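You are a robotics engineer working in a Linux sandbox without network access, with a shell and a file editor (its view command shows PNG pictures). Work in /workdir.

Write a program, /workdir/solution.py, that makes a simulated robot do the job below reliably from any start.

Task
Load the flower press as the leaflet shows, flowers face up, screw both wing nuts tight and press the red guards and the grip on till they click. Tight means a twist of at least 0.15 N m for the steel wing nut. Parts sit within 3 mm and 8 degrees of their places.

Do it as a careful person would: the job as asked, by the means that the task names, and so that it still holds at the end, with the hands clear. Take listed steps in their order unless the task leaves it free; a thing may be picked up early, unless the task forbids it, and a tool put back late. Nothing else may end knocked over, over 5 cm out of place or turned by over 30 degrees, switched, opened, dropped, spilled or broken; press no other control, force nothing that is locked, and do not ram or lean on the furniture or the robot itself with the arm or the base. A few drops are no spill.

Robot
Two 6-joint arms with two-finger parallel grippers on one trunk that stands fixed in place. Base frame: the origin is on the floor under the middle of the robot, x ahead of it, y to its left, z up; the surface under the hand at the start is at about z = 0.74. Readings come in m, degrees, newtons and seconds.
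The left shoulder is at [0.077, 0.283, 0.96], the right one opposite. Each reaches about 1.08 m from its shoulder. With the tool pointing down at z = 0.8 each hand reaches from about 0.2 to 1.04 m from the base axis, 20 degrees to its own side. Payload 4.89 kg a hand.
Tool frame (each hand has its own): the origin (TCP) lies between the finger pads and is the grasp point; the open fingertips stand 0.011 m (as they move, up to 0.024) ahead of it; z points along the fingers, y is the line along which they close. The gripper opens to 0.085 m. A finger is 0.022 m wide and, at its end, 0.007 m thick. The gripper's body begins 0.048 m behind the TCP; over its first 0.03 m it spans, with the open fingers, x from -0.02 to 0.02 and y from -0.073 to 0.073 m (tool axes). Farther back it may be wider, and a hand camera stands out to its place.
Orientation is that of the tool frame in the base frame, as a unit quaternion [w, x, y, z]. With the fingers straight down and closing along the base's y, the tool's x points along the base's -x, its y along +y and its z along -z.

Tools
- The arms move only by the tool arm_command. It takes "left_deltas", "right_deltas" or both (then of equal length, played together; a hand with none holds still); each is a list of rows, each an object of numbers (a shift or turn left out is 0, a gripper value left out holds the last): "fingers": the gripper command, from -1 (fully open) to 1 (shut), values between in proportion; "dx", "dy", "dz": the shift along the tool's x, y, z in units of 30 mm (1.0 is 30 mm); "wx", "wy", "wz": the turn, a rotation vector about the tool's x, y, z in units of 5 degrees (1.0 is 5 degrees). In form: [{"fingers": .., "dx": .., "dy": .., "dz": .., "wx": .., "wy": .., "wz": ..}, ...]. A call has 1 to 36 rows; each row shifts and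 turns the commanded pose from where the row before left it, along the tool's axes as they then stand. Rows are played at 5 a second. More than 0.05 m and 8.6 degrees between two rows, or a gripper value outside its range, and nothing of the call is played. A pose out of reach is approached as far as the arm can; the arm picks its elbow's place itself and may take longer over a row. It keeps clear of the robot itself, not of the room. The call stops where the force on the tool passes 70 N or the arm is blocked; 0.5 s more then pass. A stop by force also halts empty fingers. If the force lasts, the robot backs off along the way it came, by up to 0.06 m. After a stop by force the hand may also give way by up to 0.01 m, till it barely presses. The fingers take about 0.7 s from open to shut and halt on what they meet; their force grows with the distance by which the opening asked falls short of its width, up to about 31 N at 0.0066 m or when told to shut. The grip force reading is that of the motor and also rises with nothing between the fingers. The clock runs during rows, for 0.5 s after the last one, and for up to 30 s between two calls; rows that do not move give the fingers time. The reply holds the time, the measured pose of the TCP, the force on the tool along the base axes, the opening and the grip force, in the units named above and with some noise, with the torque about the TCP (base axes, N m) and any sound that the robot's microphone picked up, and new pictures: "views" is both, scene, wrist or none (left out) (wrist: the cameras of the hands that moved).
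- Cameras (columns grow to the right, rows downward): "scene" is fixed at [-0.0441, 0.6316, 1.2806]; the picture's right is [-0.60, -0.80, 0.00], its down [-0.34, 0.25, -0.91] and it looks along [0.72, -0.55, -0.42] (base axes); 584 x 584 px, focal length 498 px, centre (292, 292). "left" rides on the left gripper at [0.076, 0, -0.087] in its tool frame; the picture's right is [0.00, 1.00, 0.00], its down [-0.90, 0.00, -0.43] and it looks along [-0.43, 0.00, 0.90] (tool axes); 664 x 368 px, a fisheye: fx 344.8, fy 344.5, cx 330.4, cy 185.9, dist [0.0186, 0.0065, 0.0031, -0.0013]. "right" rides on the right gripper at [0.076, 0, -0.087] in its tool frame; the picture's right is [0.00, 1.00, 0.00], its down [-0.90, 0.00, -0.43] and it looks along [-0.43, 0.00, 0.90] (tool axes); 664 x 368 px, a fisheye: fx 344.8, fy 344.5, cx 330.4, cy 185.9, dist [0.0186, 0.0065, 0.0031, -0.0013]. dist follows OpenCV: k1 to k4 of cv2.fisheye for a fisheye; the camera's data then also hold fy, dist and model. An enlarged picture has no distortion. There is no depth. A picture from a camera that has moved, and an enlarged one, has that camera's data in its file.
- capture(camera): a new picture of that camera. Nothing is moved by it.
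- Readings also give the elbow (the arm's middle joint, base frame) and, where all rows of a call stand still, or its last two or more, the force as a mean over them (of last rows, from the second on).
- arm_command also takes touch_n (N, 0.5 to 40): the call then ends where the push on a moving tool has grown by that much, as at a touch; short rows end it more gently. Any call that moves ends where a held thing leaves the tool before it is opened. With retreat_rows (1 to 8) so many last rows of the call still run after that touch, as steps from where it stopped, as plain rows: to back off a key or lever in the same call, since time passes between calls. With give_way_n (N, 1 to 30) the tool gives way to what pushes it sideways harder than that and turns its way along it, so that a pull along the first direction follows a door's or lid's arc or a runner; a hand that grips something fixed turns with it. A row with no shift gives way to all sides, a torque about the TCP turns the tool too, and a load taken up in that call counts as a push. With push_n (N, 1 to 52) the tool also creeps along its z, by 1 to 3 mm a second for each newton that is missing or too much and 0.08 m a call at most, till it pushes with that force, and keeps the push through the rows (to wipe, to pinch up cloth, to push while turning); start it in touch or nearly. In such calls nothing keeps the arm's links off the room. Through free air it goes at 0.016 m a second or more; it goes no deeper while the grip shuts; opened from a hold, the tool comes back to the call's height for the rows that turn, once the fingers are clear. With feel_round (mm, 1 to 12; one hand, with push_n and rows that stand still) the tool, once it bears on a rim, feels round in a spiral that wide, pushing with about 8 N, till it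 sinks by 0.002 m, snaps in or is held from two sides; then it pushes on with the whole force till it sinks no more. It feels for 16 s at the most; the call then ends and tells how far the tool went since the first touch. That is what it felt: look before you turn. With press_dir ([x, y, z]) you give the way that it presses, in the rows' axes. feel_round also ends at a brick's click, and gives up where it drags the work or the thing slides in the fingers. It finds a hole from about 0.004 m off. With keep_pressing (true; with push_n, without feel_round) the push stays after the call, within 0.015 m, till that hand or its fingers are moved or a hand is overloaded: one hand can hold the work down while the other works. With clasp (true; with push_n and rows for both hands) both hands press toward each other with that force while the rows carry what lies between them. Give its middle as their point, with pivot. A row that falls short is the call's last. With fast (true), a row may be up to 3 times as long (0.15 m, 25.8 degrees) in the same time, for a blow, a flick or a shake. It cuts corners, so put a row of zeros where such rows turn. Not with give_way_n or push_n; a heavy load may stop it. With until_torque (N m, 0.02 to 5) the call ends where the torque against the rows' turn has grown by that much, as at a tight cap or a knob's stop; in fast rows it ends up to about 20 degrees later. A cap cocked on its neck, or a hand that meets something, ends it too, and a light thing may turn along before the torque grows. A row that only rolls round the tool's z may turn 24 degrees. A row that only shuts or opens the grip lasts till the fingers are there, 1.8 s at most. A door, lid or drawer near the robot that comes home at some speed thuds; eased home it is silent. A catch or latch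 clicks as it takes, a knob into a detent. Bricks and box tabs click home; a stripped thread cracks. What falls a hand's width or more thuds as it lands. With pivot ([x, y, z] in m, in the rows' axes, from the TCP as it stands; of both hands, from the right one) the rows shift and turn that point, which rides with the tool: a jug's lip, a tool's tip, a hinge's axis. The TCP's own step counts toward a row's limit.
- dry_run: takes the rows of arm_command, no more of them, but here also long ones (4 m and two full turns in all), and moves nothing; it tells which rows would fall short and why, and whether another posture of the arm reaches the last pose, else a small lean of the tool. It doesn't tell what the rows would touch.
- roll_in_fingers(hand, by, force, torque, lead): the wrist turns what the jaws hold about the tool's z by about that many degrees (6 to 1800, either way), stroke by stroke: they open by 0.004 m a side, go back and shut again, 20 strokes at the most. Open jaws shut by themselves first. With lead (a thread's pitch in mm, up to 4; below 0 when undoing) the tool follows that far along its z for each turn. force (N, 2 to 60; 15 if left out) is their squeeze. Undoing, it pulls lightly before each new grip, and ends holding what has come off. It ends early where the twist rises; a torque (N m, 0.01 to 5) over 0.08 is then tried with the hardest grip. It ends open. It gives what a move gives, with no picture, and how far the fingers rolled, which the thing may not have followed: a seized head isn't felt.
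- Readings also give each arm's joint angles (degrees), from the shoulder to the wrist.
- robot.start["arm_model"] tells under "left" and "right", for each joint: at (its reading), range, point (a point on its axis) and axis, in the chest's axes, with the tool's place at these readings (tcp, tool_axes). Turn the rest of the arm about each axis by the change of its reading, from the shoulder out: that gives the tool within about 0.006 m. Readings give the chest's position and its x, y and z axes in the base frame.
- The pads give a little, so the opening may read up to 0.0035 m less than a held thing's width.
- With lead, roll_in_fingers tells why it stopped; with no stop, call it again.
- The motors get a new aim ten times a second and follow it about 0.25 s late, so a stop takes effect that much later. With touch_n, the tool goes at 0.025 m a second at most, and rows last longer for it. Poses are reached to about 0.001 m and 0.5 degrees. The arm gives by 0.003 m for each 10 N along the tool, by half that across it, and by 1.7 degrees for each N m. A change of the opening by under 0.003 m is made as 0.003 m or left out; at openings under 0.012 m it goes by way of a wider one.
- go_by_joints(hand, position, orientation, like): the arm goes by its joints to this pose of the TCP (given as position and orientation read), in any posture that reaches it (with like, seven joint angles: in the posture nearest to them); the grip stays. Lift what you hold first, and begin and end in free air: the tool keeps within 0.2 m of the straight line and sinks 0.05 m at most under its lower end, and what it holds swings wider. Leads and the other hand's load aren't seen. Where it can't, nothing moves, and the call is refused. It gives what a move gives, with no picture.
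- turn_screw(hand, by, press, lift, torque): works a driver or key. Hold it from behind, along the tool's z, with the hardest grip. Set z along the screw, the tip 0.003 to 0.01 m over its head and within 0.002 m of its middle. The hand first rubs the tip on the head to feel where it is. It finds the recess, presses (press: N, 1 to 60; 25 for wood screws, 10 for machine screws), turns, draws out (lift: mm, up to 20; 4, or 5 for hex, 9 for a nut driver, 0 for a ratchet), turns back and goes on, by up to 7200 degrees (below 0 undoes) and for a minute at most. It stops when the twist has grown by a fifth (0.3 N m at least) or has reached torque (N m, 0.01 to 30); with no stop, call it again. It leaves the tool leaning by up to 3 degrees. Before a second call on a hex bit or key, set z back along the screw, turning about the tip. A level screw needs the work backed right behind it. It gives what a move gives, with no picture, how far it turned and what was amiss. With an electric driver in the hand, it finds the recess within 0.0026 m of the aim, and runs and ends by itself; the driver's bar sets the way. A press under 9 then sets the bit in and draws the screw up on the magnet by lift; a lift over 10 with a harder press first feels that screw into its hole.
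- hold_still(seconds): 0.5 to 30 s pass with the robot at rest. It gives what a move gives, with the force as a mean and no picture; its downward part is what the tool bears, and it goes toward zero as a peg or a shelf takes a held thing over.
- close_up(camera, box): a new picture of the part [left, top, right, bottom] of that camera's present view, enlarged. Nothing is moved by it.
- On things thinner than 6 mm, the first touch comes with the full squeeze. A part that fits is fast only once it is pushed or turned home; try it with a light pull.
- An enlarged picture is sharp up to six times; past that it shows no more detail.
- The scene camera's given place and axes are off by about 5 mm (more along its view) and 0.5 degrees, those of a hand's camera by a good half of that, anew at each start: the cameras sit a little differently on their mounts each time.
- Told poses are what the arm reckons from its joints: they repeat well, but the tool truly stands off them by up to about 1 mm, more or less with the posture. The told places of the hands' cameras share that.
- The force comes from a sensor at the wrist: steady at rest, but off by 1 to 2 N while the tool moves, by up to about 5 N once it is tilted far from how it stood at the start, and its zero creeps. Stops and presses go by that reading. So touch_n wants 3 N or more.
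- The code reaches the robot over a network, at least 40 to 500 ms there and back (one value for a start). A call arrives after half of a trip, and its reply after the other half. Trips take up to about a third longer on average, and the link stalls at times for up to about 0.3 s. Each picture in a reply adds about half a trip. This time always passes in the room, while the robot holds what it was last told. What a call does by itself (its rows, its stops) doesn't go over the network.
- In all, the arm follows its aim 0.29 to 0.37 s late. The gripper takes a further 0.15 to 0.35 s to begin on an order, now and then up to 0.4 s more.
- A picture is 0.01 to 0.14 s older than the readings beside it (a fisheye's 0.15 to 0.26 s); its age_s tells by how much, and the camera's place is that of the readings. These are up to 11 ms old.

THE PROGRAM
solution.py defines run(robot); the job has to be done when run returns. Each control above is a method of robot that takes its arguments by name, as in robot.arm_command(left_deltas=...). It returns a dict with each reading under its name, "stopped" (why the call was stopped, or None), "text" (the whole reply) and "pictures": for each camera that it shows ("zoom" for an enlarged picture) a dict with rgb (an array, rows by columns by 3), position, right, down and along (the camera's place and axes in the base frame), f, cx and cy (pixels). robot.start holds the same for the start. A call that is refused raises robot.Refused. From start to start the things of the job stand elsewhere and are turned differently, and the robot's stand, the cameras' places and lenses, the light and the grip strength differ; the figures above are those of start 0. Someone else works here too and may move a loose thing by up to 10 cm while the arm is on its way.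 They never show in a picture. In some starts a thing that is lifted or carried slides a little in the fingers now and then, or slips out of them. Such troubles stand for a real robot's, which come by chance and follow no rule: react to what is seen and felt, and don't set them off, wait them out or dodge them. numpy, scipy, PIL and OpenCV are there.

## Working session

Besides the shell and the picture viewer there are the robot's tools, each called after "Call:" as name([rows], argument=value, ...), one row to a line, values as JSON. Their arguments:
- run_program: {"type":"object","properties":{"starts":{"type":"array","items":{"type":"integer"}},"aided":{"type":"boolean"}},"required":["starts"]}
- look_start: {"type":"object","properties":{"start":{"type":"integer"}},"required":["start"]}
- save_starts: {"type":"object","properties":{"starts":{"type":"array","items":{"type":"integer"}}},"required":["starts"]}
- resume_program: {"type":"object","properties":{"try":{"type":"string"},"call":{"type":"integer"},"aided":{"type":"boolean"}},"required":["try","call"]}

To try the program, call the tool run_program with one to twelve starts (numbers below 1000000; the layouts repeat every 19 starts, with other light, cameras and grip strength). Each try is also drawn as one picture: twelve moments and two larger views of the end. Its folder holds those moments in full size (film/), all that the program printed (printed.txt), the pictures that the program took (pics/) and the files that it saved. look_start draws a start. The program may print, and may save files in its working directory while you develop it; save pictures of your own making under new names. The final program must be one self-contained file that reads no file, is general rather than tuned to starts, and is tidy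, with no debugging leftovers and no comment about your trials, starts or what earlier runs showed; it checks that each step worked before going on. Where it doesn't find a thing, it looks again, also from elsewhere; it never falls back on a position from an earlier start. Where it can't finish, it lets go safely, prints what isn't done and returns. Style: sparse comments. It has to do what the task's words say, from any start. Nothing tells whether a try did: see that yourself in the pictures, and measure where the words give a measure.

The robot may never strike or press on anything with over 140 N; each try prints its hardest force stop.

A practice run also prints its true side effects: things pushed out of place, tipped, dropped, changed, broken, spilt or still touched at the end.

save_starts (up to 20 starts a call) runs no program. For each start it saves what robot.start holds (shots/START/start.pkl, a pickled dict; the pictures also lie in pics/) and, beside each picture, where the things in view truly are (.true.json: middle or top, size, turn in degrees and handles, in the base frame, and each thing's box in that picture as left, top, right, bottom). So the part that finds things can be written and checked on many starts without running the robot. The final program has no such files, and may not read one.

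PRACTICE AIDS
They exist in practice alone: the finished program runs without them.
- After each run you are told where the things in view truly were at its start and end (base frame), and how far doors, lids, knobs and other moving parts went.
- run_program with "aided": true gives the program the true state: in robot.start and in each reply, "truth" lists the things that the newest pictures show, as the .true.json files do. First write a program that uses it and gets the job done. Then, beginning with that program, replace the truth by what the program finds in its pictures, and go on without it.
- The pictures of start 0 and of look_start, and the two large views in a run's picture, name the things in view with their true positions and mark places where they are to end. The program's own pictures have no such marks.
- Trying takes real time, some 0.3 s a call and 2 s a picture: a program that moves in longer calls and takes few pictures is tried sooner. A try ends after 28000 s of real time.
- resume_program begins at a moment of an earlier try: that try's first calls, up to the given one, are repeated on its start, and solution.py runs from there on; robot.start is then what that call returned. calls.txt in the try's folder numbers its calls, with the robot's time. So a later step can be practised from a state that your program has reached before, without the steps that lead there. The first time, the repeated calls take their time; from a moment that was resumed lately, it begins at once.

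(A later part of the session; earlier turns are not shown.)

```bash
cd /workdir; cut -c1-230 runs/039_start11/log.txt | grep -v '~ ' | sed -n 40,330p
```

```text
 211.5 #92   > take pink(725.2 -400.5 749.1 y-2.6 t0.0) q0.88 Move[right c0.8 d2.5 drop2 to(749.1 -21.3 759.7 y17.6 t0.0)]
 222.7 #97   = took pink(10.3 -0.0 22.0 y179.7 t179.7) q0.88 tool (735.5 -400.9 771.5 y-3 t0.3) w 0.0452
 222.7 #97   > put_on pink@0,20 Move[right c0.8 d2.5 drop2 to(749.1 -21.3 759.7 y17.6 t0.0)]
 238.7 #106    = release pink(748.3 -20.7 761.2 y17.9 t0.2) q0.88 rel (-0.5 0.0 22.1 y0.2 t0.2) tool (757.7 -17.7 782.8 y18 t0.3)
 238.7 #106  = load False
 238.7 #106  > load pink@0,20
 246.4 #111    = press (749.0 -20.8 738.9 y17.7 t0.0)
 246.4 #111   = see_part pink(-0.5 0.7 20.3 y0.1 t0.2) q0.82
 246.4 #111  = load True
 246.4 #111  > load divider@0,24
 262.0 #116   = inspect True divider(722.5 174.0 749.8 y1.6 t0.2) q0.83
 262.0 #116   > take divider(722.5 174.0 749.8 y1.6 t0.2) q0.83 Move[left c1.2 d2.5 drop2 to(749.0 -20.8 762.9 y17.7 t0.0)]
 272.8 #121   = took divider(-10.4 0.0 22.4 y-179.9 t179.8) q0.83 tool (712.0 174.1 772.3 y2 t0.1) w 0.0449
 272.8 #121   > put_on divider@0,24 Move[left c1.2 d2.5 drop2 to(749.0 -20.8 762.9 y17.7 t0.0)]
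 288.2 #130    = release divider(749.3 -22.0 765.2 y17.5 t0.1) q0.83 rel (-0.2 -0.3 26.4 y-0.1 t0.1) tool (738.9 -25.4 787.2 y18 t0.4)
 288.2 #130  = load False
 288.2 #130  > load divider@0,24
 296.7 #135    = press (749.3 -21.5 739.7 y17.7 t0.0)
 296.7 #135   = see_part divider(-0.2 -0.0 25.5 y0.1 t1.7) q0.73
 296.7 #135  = load True
 296.7 #135  > load yellow@0,28
 310.4 #140   = inspect True yellow(714.4 -256.2 749.5 y9.7 t0.2) q0.87
 310.4 #140   > take yellow(714.4 -256.2 749.5 y9.7 t0.2) q0.87 Move[right c0.8 d2.5 drop2 to(749.3 -21.5 767.6 y17.7 t0.0)]
 321.7 #145   = took yellow(10.5 0.0 22.4 y-180.0 t179.5) q0.87 tool (725.2 -255.0 771.9 y10 t0.7) w 0.0449
 321.7 #145   > put_on yellow@0,28 Move[right c0.8 d2.5 drop2 to(749.3 -21.5 767.6 y17.7 t0.0)]
 340.5 #157    = release yellow(748.6 -20.2 769.3 y17.7 t0.1) q0.87 rel (-0.2 0.7 29.7 y-0.2 t0.1) tool (759.1 -16.8 791.9 y18 t0.8)
 340.5 #157  = load False
 340.5 #157  > load yellow@0,28
 348.2 #162    = press (748.9 -20.7 739.2 y17.7 t0.0)
 348.2 #162   = see_part yellow(0.1 0.5 28.0 y0.0 t0.2) q0.81
 348.2 #162  = load True
 348.2 #162  > load divider@0,32
 363.3 #167   = inspect True divider(796.0 242.4 747.7 y-1.2 t6.1) q0.79
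 363.3 #167   > take divider(796.0 242.4 747.7 y-1.2 t6.1) q0.79 Move[left c0.8 d7.0 drop7 to(748.9 -20.7 771.0 y17.7 t0.0)]
 374.2 #172   = took divider(8.7 0.0 16.9 y-179.7 t179.7) q0.79 tool (806.3 243.3 763.5 y-1 t5.7) w 0.0449
 374.2 #172   > put_on divider@0,32 Move[left c0.8 d7.0 drop7 to(748.9 -20.7 771.0 y17.7 t0.0)]
 389.5 #181    = release divider(749.7 -21.0 777.7 y17.5 t0.1) q0.79 rel (0.5 0.1 38.6 y-0.2 t0.1) tool (758.1 -18.8 794.8 y17 t0.4)
 389.5 #181  = load False
 389.5 #181  > load divider@0,32
 397.8 #186    = press (749.2 -21.4 740.0 y17.7 t0.0)
 397.8 #186   = see_part divider(0.5 -0.2 31.5 y-0.4 t0.3) q0.73
 397.8 #186  = load True
 397.8 #186  > load blue@0,36
 411.3 #191   = inspect True blue(743.8 -333.0 749.3 y-2.1 t0.1) q0.91
 411.3 #191   > take blue(743.8 -333.0 749.3 y-2.1 t0.1) q0.91 Move[right c0.8 d2.5 drop2 to(749.2 -21.4 775.8 y17.7 t0.0)]
 422.4 #196   = took blue(8.8 0.0 23.5 y179.8 t179.7) q0.91 tool (752.8 -333.1 773.2 y-2 t0.3) w 0.0452
 422.4 #196   > put_on blue@0,36 Move[right c0.8 d2.5 drop2 to(749.2 -21.4 775.8 y17.7 t0.0)]
 437.7 #205    = release blue(748.8 -21.1 775.1 y18.0 t0.4) q0.91 rel (-0.2 -0.1 35.3 y0.1 t0.4) tool (757.4 -18.1 798.5 y18 t0.4)
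 437.7 #205  = load False
 437.7 #205  > load blue@0,36
 445.4 #210    = press (748.9 -20.7 739.0 y17.7 t0.0)
 445.4 #210   = see_part blue(-0.0 -0.5 35.2 y0.2 t0.5) q0.81
 445.4 #210  = load True
 445.4 #210  > load divider@0,40
 459.9 #215   = inspect True divider(794.0 396.4 747.8 y165.2 t6.0) q0.82
 459.9 #215   > take divider(794.0 396.4 747.8 y165.2 t6.0) q0.82 Move[left c0.8 d7.0 drop7 to(748.9 -20.7 778.8 y-162.3 t0.0)]
 471.4 #220   = took divider(10.9 0.0 16.5 y0.0 t179.8) q0.82 tool (806.6 394.6 763.1 y-15 t6.1) w 0.0449
 471.4 #220   > put_on divider@0,40 Move[left c0.8 d7.0 drop7 to(748.9 -20.7 778.8 y-162.3 t0.0)]
 485.8 #228    = release divider(749.8 -21.7 785.3 y-162.3 t0.1) q0.82 rel (0.3 -0.5 46.3 y-180.0 t0.1) tool (760.7 -18.5 802.0 y18 t0.3)
 485.8 #228  = load False
 485.8 #228  > load divider@0,40
 494.1 #233    = press (749.3 -21.5 739.7 y17.7 t0.0)
 494.1 #233   = see_part divider(0.7 -0.5 39.9 y179.9 t1.4) q0.72
 494.1 #233  = load True
 494.1 #233  > load purple@0,44
 507.3 #238   = inspect True purple(703.7 -529.1 745.2 y-5.7 t14.5) q0.91
 507.3 #238   > take purple(703.7 -529.1 745.2 y-5.7 t14.5) q0.91 Move[right c2.2 d2.0 drop13 to(749.3 -21.5 783.4 y17.7 t0.0)]
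 518.8 #243   = took purple(8.9 0.5 16.4 y179.8 t165.4) q0.91 tool (712.7 -531.5 761.4 y-6 t0.5) w 0.0446
 518.8 #243   > put_on purple@0,44 Move[right c2.2 d2.0 drop13 to(749.3 -21.5 783.4 y17.7 t0.0)]
 530.5 #251    . r {'touch_n': 4} [756.4 -14.1 855.8] F [0.0, -0.2, 0.8] M [0.06, 0.0, 0.0] w 0.0446 stopped in row 7 (right hand): the force on the tool changed by as much as was asked; the commanded pose now lies on the row's li
 538.9 #258    . r {'touch_n': 4} [756.2 -13.8 855.5] F [0.4, -0.1, 0.4] M [0.02, 0.05, -0.01] w 0.0446 stopped in row 7 (right hand): the force on the tool changed by as much as was asked; the commanded pose now lies on the row's
 552.2 #267    = release purple(748.4 -18.1 795.5 y17.9 t0.3) q0.91 rel (0.2 0.5 56.2 y-0.1 t0.3) tool (756.1 -12.0 812.2 y18 t14.1)
 552.2 #267  = load False
 552.2 #267  > load purple@0,44
 559.9 #272    = press (748.7 -19.4 739.2 y17.9 t0.0)
 559.9 #272   = see_part purple(0.4 0.9 43.8 y0.2 t1.1) q0.78
 559.9 #272  = load True
 559.9 #272  > load divider@0,48
 573.2 #277   = inspect True divider(715.1 309.6 749.7 y0.1 t0.0) q0.81
 573.2 #277   > take divider(715.1 309.6 749.7 y0.1 t0.0) q0.81 Move[left c1.2 d2.5 drop2 to(748.7 -19.4 786.9 y17.9 t0.0)]
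 584.5 #282   = took divider(-9.5 -0.0 21.5 y-180.0 t179.9) q0.81 tool (705.9 310.6 771.3 y0 t0.0) w 0.0449
 584.5 #282   > put_on divider@0,48 Move[left c1.2 d2.5 drop2 to(748.7 -19.4 786.9 y17.9 t0.0)]
 599.2 #291    = release divider(749.0 -20.5 788.4 y18.1 t0.3) q0.81 rel (-0.0 -0.4 49.5 y0.2 t0.3) tool (740.4 -23.8 810.0 y18 t0.2)
 599.2 #291  = load False
 599.2 #291  > load divider@0,48
 607.5 #296    = press (748.9 -20.2 739.6 y17.9 t0.0)
 607.5 #296   = see_part divider(-0.2 -0.6 47.5 y0.2 t0.5) q0.73
 607.5 #296  = load True
 607.5 #296  > load top@0,52
 616.6 #300   = inspect True top(591.8 100.1 738.0 y82.4 t1.1) q0.83
 616.6 #300   > take top(591.8 100.1 738.0 y82.4 t1.1) q0.83 Move[left c0.8 d4.0 drop0 to(748.9 -20.2 791.2 y-162.1 t0.0)]
 629.4 #305   = took top(10.6 0.0 23.4 y-0.1 t179.7) q0.83 tool (589.2 89.2 762.1 y-98 t0.5) w 0.0479
 629.4 #305   > put_on top@0,52 Move[left c0.8 d4.0 drop0 to(748.9 -20.2 791.2 y-162.1 t0.0)]
 645.8 #314    = release top(749.3 -19.2 791.7 y-162.2 t0.1) q0.83 rel (0.6 0.1 52.2 y179.8 t0.1) tool (759.1 -16.6 814.3 y18 t0.5)
 645.8 #314  = load False
 645.8 #314  > load top@0,52
 654.1 #319    = press (749.0 -19.9 739.7 y18.0 t0.0)
 654.1 #319   = see_part top(0.4 0.1 50.8 y179.8 t2.0) q0.71
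 654.1 #319  = load True
 654.1 #319  > load washer@-61,64
 663.2 #323   = inspect True washer(594.7 290.7 748.2 y-0.1 t2.3) q0.80
 663.2 #323   > take washer(594.7 290.7 748.2 y-0.1 t2.3) q0.80 Move[left c0.8 d3.3 drop2 to(690.9 -38.7 803.3 y-27.0 t0.0)]
 673.8 #328   = took washer(-0.5 -0.0 24.1 y-179.8 t179.9) q0.80 tool (594.6 291.9 772.3 y0 t1.8) w 0.0231
 673.8 #328   > put_on washer@-61,64 Move[left c0.8 d3.3 drop2 to(690.9 -38.7 803.3 y-27.0 t0.0)]
 688.3 #337    = release washer(690.3 -38.7 805.3 y-27.2 t0.3) q0.80 rel (-62.0 0.5 65.9 y-45.1 t0.3) tool (690.5 -39.0 829.4 y-27 t0.9)
 688.3 #337  = load False
 688.3 #337  > load washer@-61,64
 696.0 #342    = press (749.1 -20.1 740.0 y18.0 t0.0)
 696.0 #342   = see_part washer(-62.0 0.1 63.5 y-42.2 t1.3) q0.69
 696.0 #342  = load True
 696.0 #342  > load washer@61,64
 705.2 #346   = inspect True washer(590.9 391.8 745.2 y-1.2 t25.8) q0.84
 705.2 #346   > take washer(590.9 391.8 745.2 y-1.2 t25.8) q0.84 Move[left c0.9 d3.1 drop2 to(807.2 -1.3 803.6 y-102.0 t0.0)]
 714.2 #351   = took washer(2.4 -0.0 26.1 y-101.4 t169.8) q0.84 tool (590.3 401.4 769.7 y78 t15.9) w 0.0231
 714.2 #351   > put_on washer@61,64 Move[left c0.9 d3.1 drop2 to(807.2 -1.3 803.6 y-102.0 t0.0)]
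 733.0 #363    = release washer(806.5 -0.8 803.9 y-102.1 t0.3) q0.84 rel (60.4 0.9 64.6 y-120.0 t0.3) tool (804.6 -0.6 830.3 y-24 t9.6)
 733.0 #363  = load False
 733.0 #363  > load washer@61,64
 740.7 #368    = press (748.8 -20.1 739.6 y18.0 t0.0)
 740.7 #368   = see_part washer(60.9 0.6 63.3 y-118.1 t2.2) q0.69
 740.7 #368  = load True
 740.7 #368  > load nut@-61,76
 755.7 #373   = inspect True nut(754.4 -100.1 746.9 y14.6 t91.5) q0.75
 755.7 #373   = detour Move[right c3.8 d5.8 drop3 to(673.3 -103.8 740.0 y150.0 t0.0)]
 755.7 #373   > take nut(754.4 -100.1 746.9 y14.6 t91.5) q0.75 Move[right c3.8 d5.8 drop3 to(673.3 -103.8 740.0 y150.0 t0.0)]
 766.4 #378   = took nut(0.7 -0.0 28.4 y89.9 t143.5) q0.75 tool (760.2 -123.0 762.5 y-76 t55.0) w 0.038
 766.4 #378   > set_down right 
 775.8 #381    . r {'touch_n': 4} [ 665.3 -117.1  764.1] F [1.0, -0.9, -0.3] M [0.16, 0.03, 0.14] w 0.038 stopped in row 13 (right hand): the force on the tool changed by as much as was asked; the commanded pose now lies on the ro
 778.4 #383    = release nut(673.7 -103.2 740.3 y150.0 t0.5) q0.75 rel (-97.0 -55.9 0.7 y132.0 t0.5) tool (665.8 -116.5 764.2 y60 t35.2)
 778.4 #383   = set_down nut(673.7 -103.2 740.3 y150.0 t0.5) q0.75
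 778.4 #383  = load False
 778.4 #383  > load nut@-61,76
 787.2 #388   = inspect True nut(674.0 -101.9 739.3 y150.7 t0.6) q0.71
 787.2 #388   > take nut(674.0 -101.9 739.3 y150.7 t0.6) q0.71 Move[right c0.3 d6.5 drop0 to(690.8 -38.9 815.6 y138.0 t0.0)]
 799.0 #393   = took nut(-0.0 0.0 30.3 y89.8 t179.3) q0.71 tool (674.6 -102.2 769.8 y60 t0.3) w 0.038
 799.0 #393   > put_on nut@-61,76 Move[right c0.3 d6.5 drop0 to(690.8 -38.9 815.6 y138.0 t0.0)]
 808.1 #401    . r {'touch_n': 4} [691.3 -38.  869.7] F [0.1, -1.0, 0.0] M [0.07, 0.08, 0.01] w 0.038 stopped in row 5 (right hand): the force on the tool changed by as much as was asked; the commanded pose now lies on the row's l
 812.3 #402    . r {'push_n': 8, 'feel_round': 3} [690.6 -38.8 844.3] F [1.3, -0.3, 1.1] M [0.01, 0.08, 0.02] w 0.038 the right tool went since the first touch: [-0.0007, -0.0006, -0.025] stopped in row 6 (right hand): it sank and
 813.8 #403    . r {'touch_n': 3} [690.7 -38.7 844.3] F [1.4, -0.1, 0.5] M [0.02, 0.05, 0.02] w 0.038 stopped in row 4 (right hand): the force on the tool changed by as much as was asked; the commanded pose now lies on the row's l
 819.5 #404    . r {'push_n': 4} [691.2 -37.2 843.8] F [0.4, 1.1, 2.2] M [0.03, 0.15, 0.04] w 0.038
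 821.1 #405    = release nut(691.4 -36.3 814.2 y-42.1 t0.0) q0.71 rel (-59.9 0.7 75.0 y-60.2 t0.0) tool (691.8 -36.3 842.0 y-132 t1.3)
 821.1 #405  = load False
 821.1 #405  > load nut@-61,76
 832.2 #410    = press (750.3 -17.4 739.4 y17.4 t0.0)
 832.2 #410   = see_part nut(-61.2 0.0 74.3 y120.6 t0.9) q0.74
 832.2 #410  = load True
 832.2 #410  > tighten nut@-61,76 0
 864.8 #422   . l {'until_torque': 0.25} [691.1 -36.5 836.5] F [0.1, 0.1, 0.5] M [0.01, 0.03, 0.02] w 0.0188
 865.7 #423   . l {'until_torque': 0.25} [691.1 -36.5 836.5] F [0.1, -0.1, 0.2] M [0.02, 0.04, 0.02] w 0.0188
 882.1 #427   . l {'until_torque': 0.25} [691.4 -36.2 836.4] F [-0.1, -0.5, 0.1] M [0.08, -0.04, 0.02] w 0.0182
 883.1 #428   . l {'until_torque': 0.25} [691.4 -36.2 836.4] F [0.1, -0.6, 0.0] M [0.11, 0.0, 0.03] w 0.0182
 899.5 #432   . l {'until_torque': 0.25} [691.3 -36.5 836.5] F [0.0, -1.2, -0.1] M [0.14, 0.0, 0.03] w 0.0182
 900.5 #433   . l {'until_torque': 0.25} [691.3 -36.5 836.5] F [0.1, -0.9, -0.2] M [0.1, 0.02, 0.03] w 0.0182
 916.9 #437   . l {'until_torque': 0.25} [691.  -36.2 836.3] F [-0.5, -1.3, -0.1] M [0.19, -0.1, 0.03] w 0.0185
 917.8 #438   . l {'until_torque': 0.25} [691.1 -36.3 836.2] F [-0.4, -1.1, -0.1] M [0.17, -0.08, 0.01] w 0.0185
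 934.2 #442   . l {'until_torque': 0.25} [691.2 -36.1 836.4] F [0.0, -1.3, -0.2] M [0.19, -0.02, 0.02] w 0.0188
 935.2 #443   . l {'until_torque': 0.25} [691.2 -36.1 836.4] F [0.0, -1.4, -0.3] M [0.2, -0.04, 0.03] w 0.0188
 951.6 #447   . l {'until_torque': 0.25} [691.2 -36.  836.4] F [0.1, -0.6, 0.4] M [0.09, -0.01, 0.03] w 0.0182
 952.5 #448   . l {'until_torque': 0.25} [691.2 -36.  836.4] F [-0.1, -0.9, 0.6] M [0.11, -0.03, 0.02] w 0.0182
 968.9 #452   . l {'until_torque': 0.25} [691.6 -36.1 836.7] F [0.4, -0.8, -0.1] M [0.1, 0.05, 0.01] w 0.0182
 969.9 #453   . l {'until_torque': 0.25} [691.6 -36.1 836.7] F [0.4, -0.8, -0.1] M [0.1, 0.04, 0.01] w 0.0182
 986.5 #457   . l {'until_torque': 0.25} [691.3 -35.9 836.7] F [0.0, -0.6, -0.3] M [0.11, -0.01, 0.01] w 0.0185
 987.5 #458   . l {'until_torque': 0.25} [691.3 -35.9 836.7] F [0.3, -0.8, -0.3] M [0.12, 0.03, 0.0] w 0.0185
1004.1 #462   . l {'until_torque': 0.25} [691.5 -36.  836.3] F [-0.3, -1.4, -0.3] M [0.17, -0.08, 0.02] w 0.0188
1005.0 #463   . l {'until_torque': 0.25} [691.5 -36.1 836.3] F [-0.6, -1.6, -0.3] M [0.19, -0.1, 0.04] w 0.0188
1021.6 #467   . l {'until_torque': 0.25} [691.1 -36.  836.5] F [0.6, -0.7, -0.1] M [0.1, 0.06, 0.0] w 0.0182
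1022.5 #468   . l {'until_torque': 0.25} [691.1 -36.  836.5] F [0.4, -1.0, -0.2] M [0.14, 0.04, 0.01] w 0.0182
1038.9 #472   . l {'until_torque': 0.25} [691.6 -36.2 836.7] F [-0.4, -1.2, 0.5] M [0.12, -0.06, 0.04] w 0.0185
1039.9 #473   . l {'until_torque': 0.25} [691.6 -36.2 836.7] F [-0.1, -1.4, 0.2] M [0.15, -0.04, 0.02] w 0.0185
1056.7 #477   . l {'until_torque': 0.25} [691.6 -35.9 836.2] F [0.3, 0.0, 0.3] M [0.02, 0.01, 0.05] w 0.0185
1057.7 #478   . l {'until_torque': 0.25} [691.5 -35.9 836.2] F [0.2, 0.0, 0.4] M [0.03, 0.01, 0.02] w 0.0185
1069.0 #482   . l {'until_torque': 0.25} [691.4 -34.1 837. ] F [-0.4, 3.7, 0.1] M [0.03, 0.06, 0.4] w 0.0172 stopped in row 11 (left hand): the torque grew by the amount asked; the commanded pose is now the measured one
1113.2 #502    = press (750.3 -18.2 739.6 y12.0 t0.0)
1113.2 #502   = see_part nut(-60.8 0.2 67.9 y95.5 t1.1) q0.66
1113.2 #502  = tighten True
1113.2 #502  > load nut@61,76
1122.0 #506   = inspect True nut(598.4 -138.6 746.5 y-38.3 t89.6) q0.72
1122.0 #506   = detour Move[right c2.9 d6.4 drop3 to(606.4 -105.6 740.0 y0.0 t0.0)]
1122.0 #506   > take nut(598.4 -138.6 746.5 y-38.3 t89.6) q0.72 Move[right c2.9 d6.4 drop3 to(606.4 -105.6 740.0 y0.0 t0.0)]
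1136.0 #512   ! take Trouble('the fingers did not close on the nut')
1136.0 #512  ! load Trouble('the fingers did not close on the nut')
1136.0 #512  > recover
1136.0 #512  > load nut@61,76
1144.2 #517   = inspect False nut(586.7 -138.0 741.5 y70.3 t84.2) q0.18
1144.2 #517   > look_for_lost
1164.9 #525    > search [v142,v143,v144,v145] [14]
1176.2 #529     = inspect True nut(644.6 -184.3 746.7 y-22.2 t89.3) q0.73
1176.2 #529    = things missing {}
1185.3 #533   = inspect True nut(644.6 -184.3 746.9 y-22.1 t89.4) q0.71
1185.3 #533   = detour Move[right c2.1 d6.4 drop3 to(630.6 -99.0 740.0 y-150.0 t0.0)]
1185.3 #533   > take nut(644.6 -184.3 746.9 y-22.1 t89.4) q0.71 Move[right c2.1 d6.4 drop3 to(630.6 -99.0 740.0 y-150.0 t0.0)]
1198.1 #538   = took nut(-6.3 0.0 25.4 y-89.9 t125.9) q0.71 tool (637.2 -204.3 763.8 y68 t35.8) w 0.038
1198.1 #538   > set_down right 
1207.1 #541    . r {'touch_n': 4} [ 640.2 -114.9  761.4] F [1.6, -0.6, -0.2] M [0.1, 0.17, 0.11] w 0.038 stopped in row 12 (right hand): the force on the tool changed by as much as was asked; the commanded pose now lies on the row
1209.6 #543    = release nut(631.4 -98.4 741.8 y-150.4 t0.3) q0.71 rel (-132.9 -53.8 2.3 y-162.4 t0.3) tool (640.1 -113.6 761.4 y-60 t54.7)
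1209.6 #543   = set_down nut(631.4 -98.4 741.8 y-150.4 t0.3) q0.71
1209.6 #543  = load False
1209.6 #543  > load nut@61,76
1220.2 #548   = inspect True nut(631.5 -98.2 739.8 y-150.5 t0.6) q0.73
1220.2 #548   > take nut(631.5 -98.2 739.8 y-150.5 t0.6) q0.73 Move[right c0.4 d6.5 drop0 to(809.9 -5.5 815.6 y-48.0 t0.0)]
1230.0 #553   = took nut(-0.3 -0.1 30.8 y-90.1 t179.4) q0.73 tool (632.5 -97.2 770.7 y-61 t0.4) w 0.038
1230.0 #553   > put_on nut@61,76 Move[right c0.4 d6.5 drop0 to(809.9 -5.5 815.6 y-48.0 t0.0)]
1240.2 #560    . r {'touch_n': 4} [809.5  -5.5 869.8] F [1.3, -0.7, 0.1] M [0.04, 0.21, 0.02] w 0.038 stopped in row 5 (right hand): the force on the tool changed by as much as was asked; the commanded pose now lies on the row's l
1244.4 #561    . r {'push_n': 8, 'feel_round': 3} [808.8  -4.8 845. ] F [0.4, -0.7, 1.2] M [0.07, 0.08, 0.02] w 0.038 the right tool went since the first touch: [-0.0006, 0.0007, -0.0246] stopped in row 6 (right hand): it sank and
1245.8 #562    . r {'touch_n': 3} [809.   -4.7 845. ] F [1.6, 0.0, 0.7] M [0.03, 0.11, 0.01] w 0.038 stopped in row 4 (right hand): the force on the tool changed by as much as was asked; the commanded pose now lies on the row's li
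1251.6 #563    . r {'push_n': 4} [811.   -4.1 844.4] F [0.4, 1.6, 4.1] M [0.01, 0.16, 0.04] w 0.038
1253.1 #564    = release nut(810.7 -3.8 814.4 y131.7 t0.1) q0.73 rel (62.4 0.3 75.2 y119.9 t0.1) tool (810.8 -3.4 844.5 y-138 t0.7)
1253.1 #564  = load False
1253.1 #564  > load nut@61,76
1264.2 #569    = press (751.3 -15.4 739.6 y12.0 t0.0)
1264.2 #569   = see_part nut(60.9 -0.8 73.4 y-60.4 t1.2) q0.68
1264.2 #569  = load True
1264.2 #569  > tighten nut@61,76 0
1301.8 #582   . r {'until_torque': 0.25} [811.1  -3.9 837.1] F [0.9, 0.2, 0.4] M [0.01, 0.09, 0.05] w 0.0188
1302.8 #583   . r {'until_torque': 0.25} [811.1  -3.9 837.1] F [0.7, 0.0, 0.3] M [0.02, 0.08, 0.05] w 0.0185
1319.3 #587   . r {'until_torque': 0.25} [810.7  -3.6 837.1] F [0.7, -0.4, 0.2] M [0.02, 0.11, 0.04] w 0.0188
1320.2 #588   . r {'until_torque': 0.25} [810.7  -3.6 837.1] F [0.8, -0.7, 0.3] M [0.07, 0.12, 0.03] w 0.0188
1336.5 #592   . r {'until_torque': 0.25} [810.8  -3.7 837.5] F [0.5, -0.3, -0.6] M [0.03, 0.09, 0.03] w 0.0182
1337.4 #593   . r {'until_torque': 0.25} [810.8  -3.7 837.5] F [0.6, -0.2, -0.2] M [0.01, 0.11, 0.03] w 0.0182
1353.9 #597   . r {'until_torque': 0.25} [811.1  -3.7 837.2] F [1.0, -0.5, 0.5] M [0.11, 0.1, 0.05] w 0.0185
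1354.8 #598   . r {'until_torque': 0.25} [811.1  -3.7 837.2] F [0.9, -0.4, 0.0] M [0.06, 0.09, 0.03] w 0.0185
1371.0 #602   . r {'until_torque': 0.25} [811.5  -4.2 837.2] F [0.0, -0.8, 0.4] M [0.05, 0.04, 0.04] w 0.0188
1372.0 #603   . r {'until_torque': 0.25} [811.5  -4.2 837.2] F [0.1, -0.7, 0.2] M [0.03, 0.05, 0.02] w 0.0188
1388.4 #607   . r {'until_torque': 0.25} [811.4  -4.  837.1] F [0.5, -0.8, 0.1] M [0.04, 0.1, 0.05] w 0.0182
1389.3 #608   . r {'until_torque': 0.25} [811.4  -4.  837.1] F [0.7, -0.8, 0.1] M [0.04, 0.13, 0.04] w 0.0182
1406.1 #612   . r {'until_torque': 0.25} [811.2  -3.7 837.5] F [0.8, 0.0, 0.3] M [-0.01, 0.14, 0.04] w 0.0182
1407.1 #613   . r {'until_torque': 0.25} [811.2  -3.7 837.5] F [0.8, 0.0, 0.2] M [-0.02, 0.12, 0.04] w 0.0182
1423.7 #617   . r {'until_torque': 0.25} [811.5  -3.9 837.2] F [1.0, -0.6, 0.2] M [0.02, 0.17, 0.05] w 0.0185
1424.6 #618   . r {'until_torque': 0.25} [811.5  -3.9 837.2] F [0.9, -0.4, 0.4] M [0.03, 0.16, 0.04] w 0.0185
1441.0 #622   . r {'until_torque': 0.25} [811.3  -3.8 837.3] F [0.4, -0.5, 0.4] M [0.05, 0.08, 0.03] w 0.0188
1442.0 #623   . r {'until_torque': 0.25} [811.3  -3.8 837.3] F [0.6, -0.7, 0.3] M [0.06, 0.1, 0.03] w 0.0188
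1458.4 #627   . r {'until_torque': 0.25} [811.2  -3.8 837.2] F [0.6, -0.4, 0.2] M [0.05, 0.08, 0.04] w 0.0182
1459.3 #628   . r {'until_torque': 0.25} [811.2  -3.8 837.2] F [0.5, -0.2, 0.2] M [0.02, 0.07, 0.03] w 0.0182
1475.7 #632   . r {'until_torque': 0.25} [811.3  -4.1 837.2] F [0.8, 0.0, 0.0] M [-0.04, 0.12, 0.03] w 0.0185
1476.7 #633   . r {'until_torque': 0.25} [811.3  -4.1 837.2] F [0.8, -0.1, -0.1] M [-0.02, 0.1, 0.03] w 0.0185
1496.3 #637   . r {'until_torque': 0.25} [811.1  -4.2 837.3] F [0.3, -1.0, 0.2] M [-0.02, 0.07, 0.11] w 0.0155
1497.2 #638   . r {'until_torque': 0.25} [811.1  -4.2 837.8] F [0.8, -0.7, 0.2] M [0.01, 0.09, 0.09] w 0.0155
1510.3 #642   . r {'until_torque': 0.25} [811.6  -4.3 837.4] F [0.8, -0.3, 0.0] M [0.02, 0.14, 0.0] w 0.0185 stopped in row 14 (right hand): the torque grew by the amount asked; the commanded pose is now the measured one
1511.7 #643   . r {'until_torque': 0.25} [811.8  -7.3 837.1] F [1.6, -2.6, 0.4] M [-0.03, 0.1, 0.47] w 0.0195 stopped in row 4 (right hand): the torque grew by the amount asked; the commanded pose is now the measured one
1556.8 #663    = press (751.2 -16.5 740.0 y5.9 t0.0)
1556.8 #663   = see_part nut(60.9 0.6 68.4 y72.9 t1.7) q0.61
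1556.8 #663  = tighten True
1556.8 #663  > load guard@-61,94
1572.4 #669   = inspect True guard(645.0 -140.6 745.5 y136.4 t91.2) q0.48
1572.4 #669   = detour Move[right c2.1 d4.4 drop0 to(695.2 -93.7 747.0 y-90.0 t90.0)]
1572.4 #669   > take guard(645.0 -140.6 745.5 y136.4 t91.2) q0.48 Move[right c2.1 d4.4 drop0 to(695.2 -93.7 747.0 y-90.0 t90.0)]
1582.5 #674   = took guard(-10.4 0.0 21.6 y-90.4 t88.6) q0.48 tool (652.6 -134.4 767.2 y-134 t0.5) w 0.0135
1582.5 #674   > set_down right 
1590.7 #677    . r {'touch_n': 4} [689.1 -95.4 775.4] F [0.7, -0.8, 0.4] M [0.06, 0.11, 0.01] w 0.0135 stopped in row 10 (right hand): the force on the tool changed by as much as was asked; the commanded pose now lies on the row's
1593.2 #679    = release guard(697.8 -94.5 753.3 y-90.2 t90.2) q0.48 rel (-61.1 -72.1 13.3 y-96.1 t90.2) tool (688.7 -94.0 776.4 y-1 t3.0)
1593.2 #679   = set_down guard(697.8 -94.5 753.3 y-90.2 t90.2) q0.48
1593.2 #679  = load False
1593.2 #679  > load guard@-61,94
1602.7 #684   = inspect True guard(686.7 -94.9 740.1 y0.0 t0.3) q0.72
1602.7 #684   > take guard(686.7 -94.9 740.1 y0.0 t0.3) q0.72 Move[right c0.1 d5.0 drop0 to(690.5 -22.7 834.5 y-24.1 t0.0)]
1612.2 #689   = took guard(2.4 -0.0 28.8 y-135.3 t179.7) q0.72 tool (690.3 -95.3 768.8 y45 t0.4) w 0.0139
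1612.2 #689   > put_on guard@-61,94 Move[right c0.1 d5.0 drop0 to(690.5 -22.7 834.5 y-24.1 t0.0)]
1623.4 #697    . r {'touch_n': 4} [692.2 -20.6 861.9] F [0.6, 0.1, 0.9] M [-0.04, 0.07, 0.03] w 0.0139 stopped in row 10 (right hand): the force on the tool changed by as much as was asked; the commanded pose now lies on the row's
1624.7 #698    = release guard(690.1 -20.0 832.7 y-24.4 t0.3) q0.72 rel (-61.0 0.2 93.0 y-29.8 t0.3) tool (691.9 -19.4 861.8 y20 t0.3)
1624.7 #698  = load False
1624.7 #698  > load guard@-61,94
1632.4 #703    = press (750.8 -14.9 740.3 y5.3 t0.0)
1632.4 #703   = see_part guard(-61.1 0.2 93.0 y-26.2 t0.2) q0.67
1632.4 #703  = load True
1632.4 #703  > press_home guard@-61,94 0
1640.3 #706   . r {'touch_n': 4} [689.8 -21.1 872.7] F [0.9, -0.1, 1.2] M [-0.02, 0.15, 0.03] w 0.0 stopped in row 13 (right hand): the force on the tool changed by as much as was asked; the commanded pose now lies on the row's li
1642.3 #707   . r {'push_n': 12} [690.2 -20.8 872.3] F [-0.7, -0.7, 11.6] M [-0.05, 0.19, 0.02] w 0.0
1644.2 #708   . r {'push_n': 22} [690.2 -20.7 871. ] F [-3.9, -2.9, 22.3] M [-0.07, 0.29, 0.01] w 0.0 heard: snap
1656.4 #716    = press (751.1 -14.6 739.8 y5.3 t0.0)
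1656.4 #716   = see_part guard(-61.2 0.2 91.7 y-3.6 t0.2) q0.68
1656.4 #716  = press_home True
1656.4 #716  > load guard@61,94
1665.6 #720   = inspect True guard(575.1 -13.7 739.7 y0.1 t0.4) q0.71
1665.6 #720   > take guard(575.1 -13.7 739.7 y0.1 t0.4) q0.71 Move[right c0.7 d5.0 drop0 to(811.9 -9.0 834.3 y20.3 t0.0)]
1675.7 #725   = took guard(-0.3 -0.0 28.4 y-180.0 t179.6) q0.71 tool (574.8 -13.5 768.0 y0 t0.2) w 0.0135
1675.7 #725   > put_on guard@61,94 Move[right c0.7 d5.0 drop0 to(811.9 -9.0 834.3 y20.3 t0.0)]
1687.6 #734    . r {'touch_n': 4} [811.1 -10.1 866.4] F [1.1, -0.3, -0.2] M [0.02, 0.17, 0.02] w 0.0135 stopped in row 7 (right hand): the force on the tool changed by as much as was asked; the commanded pose now lies on the row's
1694.5 #735    . r {'push_n': 8, 'feel_round': 3} [810.9 -14.4 860. ] F [-0.9, 0.1, 0.9] M [-0.07, 0.11, 0.03] w 0.0135 the right tool went since the first touch: [-0.0004, -0.0043, -0.0011] heard: snap stopped in row 6 (right han
1695.9 #736    = release guard(811.1 -13.3 831.1 y20.4 t0.1) q0.71 rel (60.3 -4.4 91.5 y15.2 t0.1) tool (810.9 -13.6 859.7 y20 t0.4)
1695.9 #736  = load False
1695.9 #736  > load guard@61,94
1729.7 #751    = press (750.1 -18.0 739.8 y4.1 t0.0)
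1729.7 #751   = see_part guard(60.9 0.4 91.6 y13.4 t1.3) q0.73
1729.7 #751  = load True
1729.7 #751  > press_home guard@61,94 0
1738.6 #755    = press (750.5 -17.5 739.7 y4.5 t0.0)
1738.6 #755   = see_part guard(60.6 -0.4 91.7 y-3.6 t0.6) q0.73
1738.6 #755  = press_home True
1738.6 #755  > load grip@0,58
1752.2 #760   = inspect True grip(574.9 235.5 753.5 y-19.3 t90.8) q0.65
1752.2 #760   > take grip(574.9 235.5 753.5 y-19.3 t90.8) q0.65 Move[left c1.9 d7.0 drop0 to(750.5 -17.5 797.3 y19.5 t0.0)]
```

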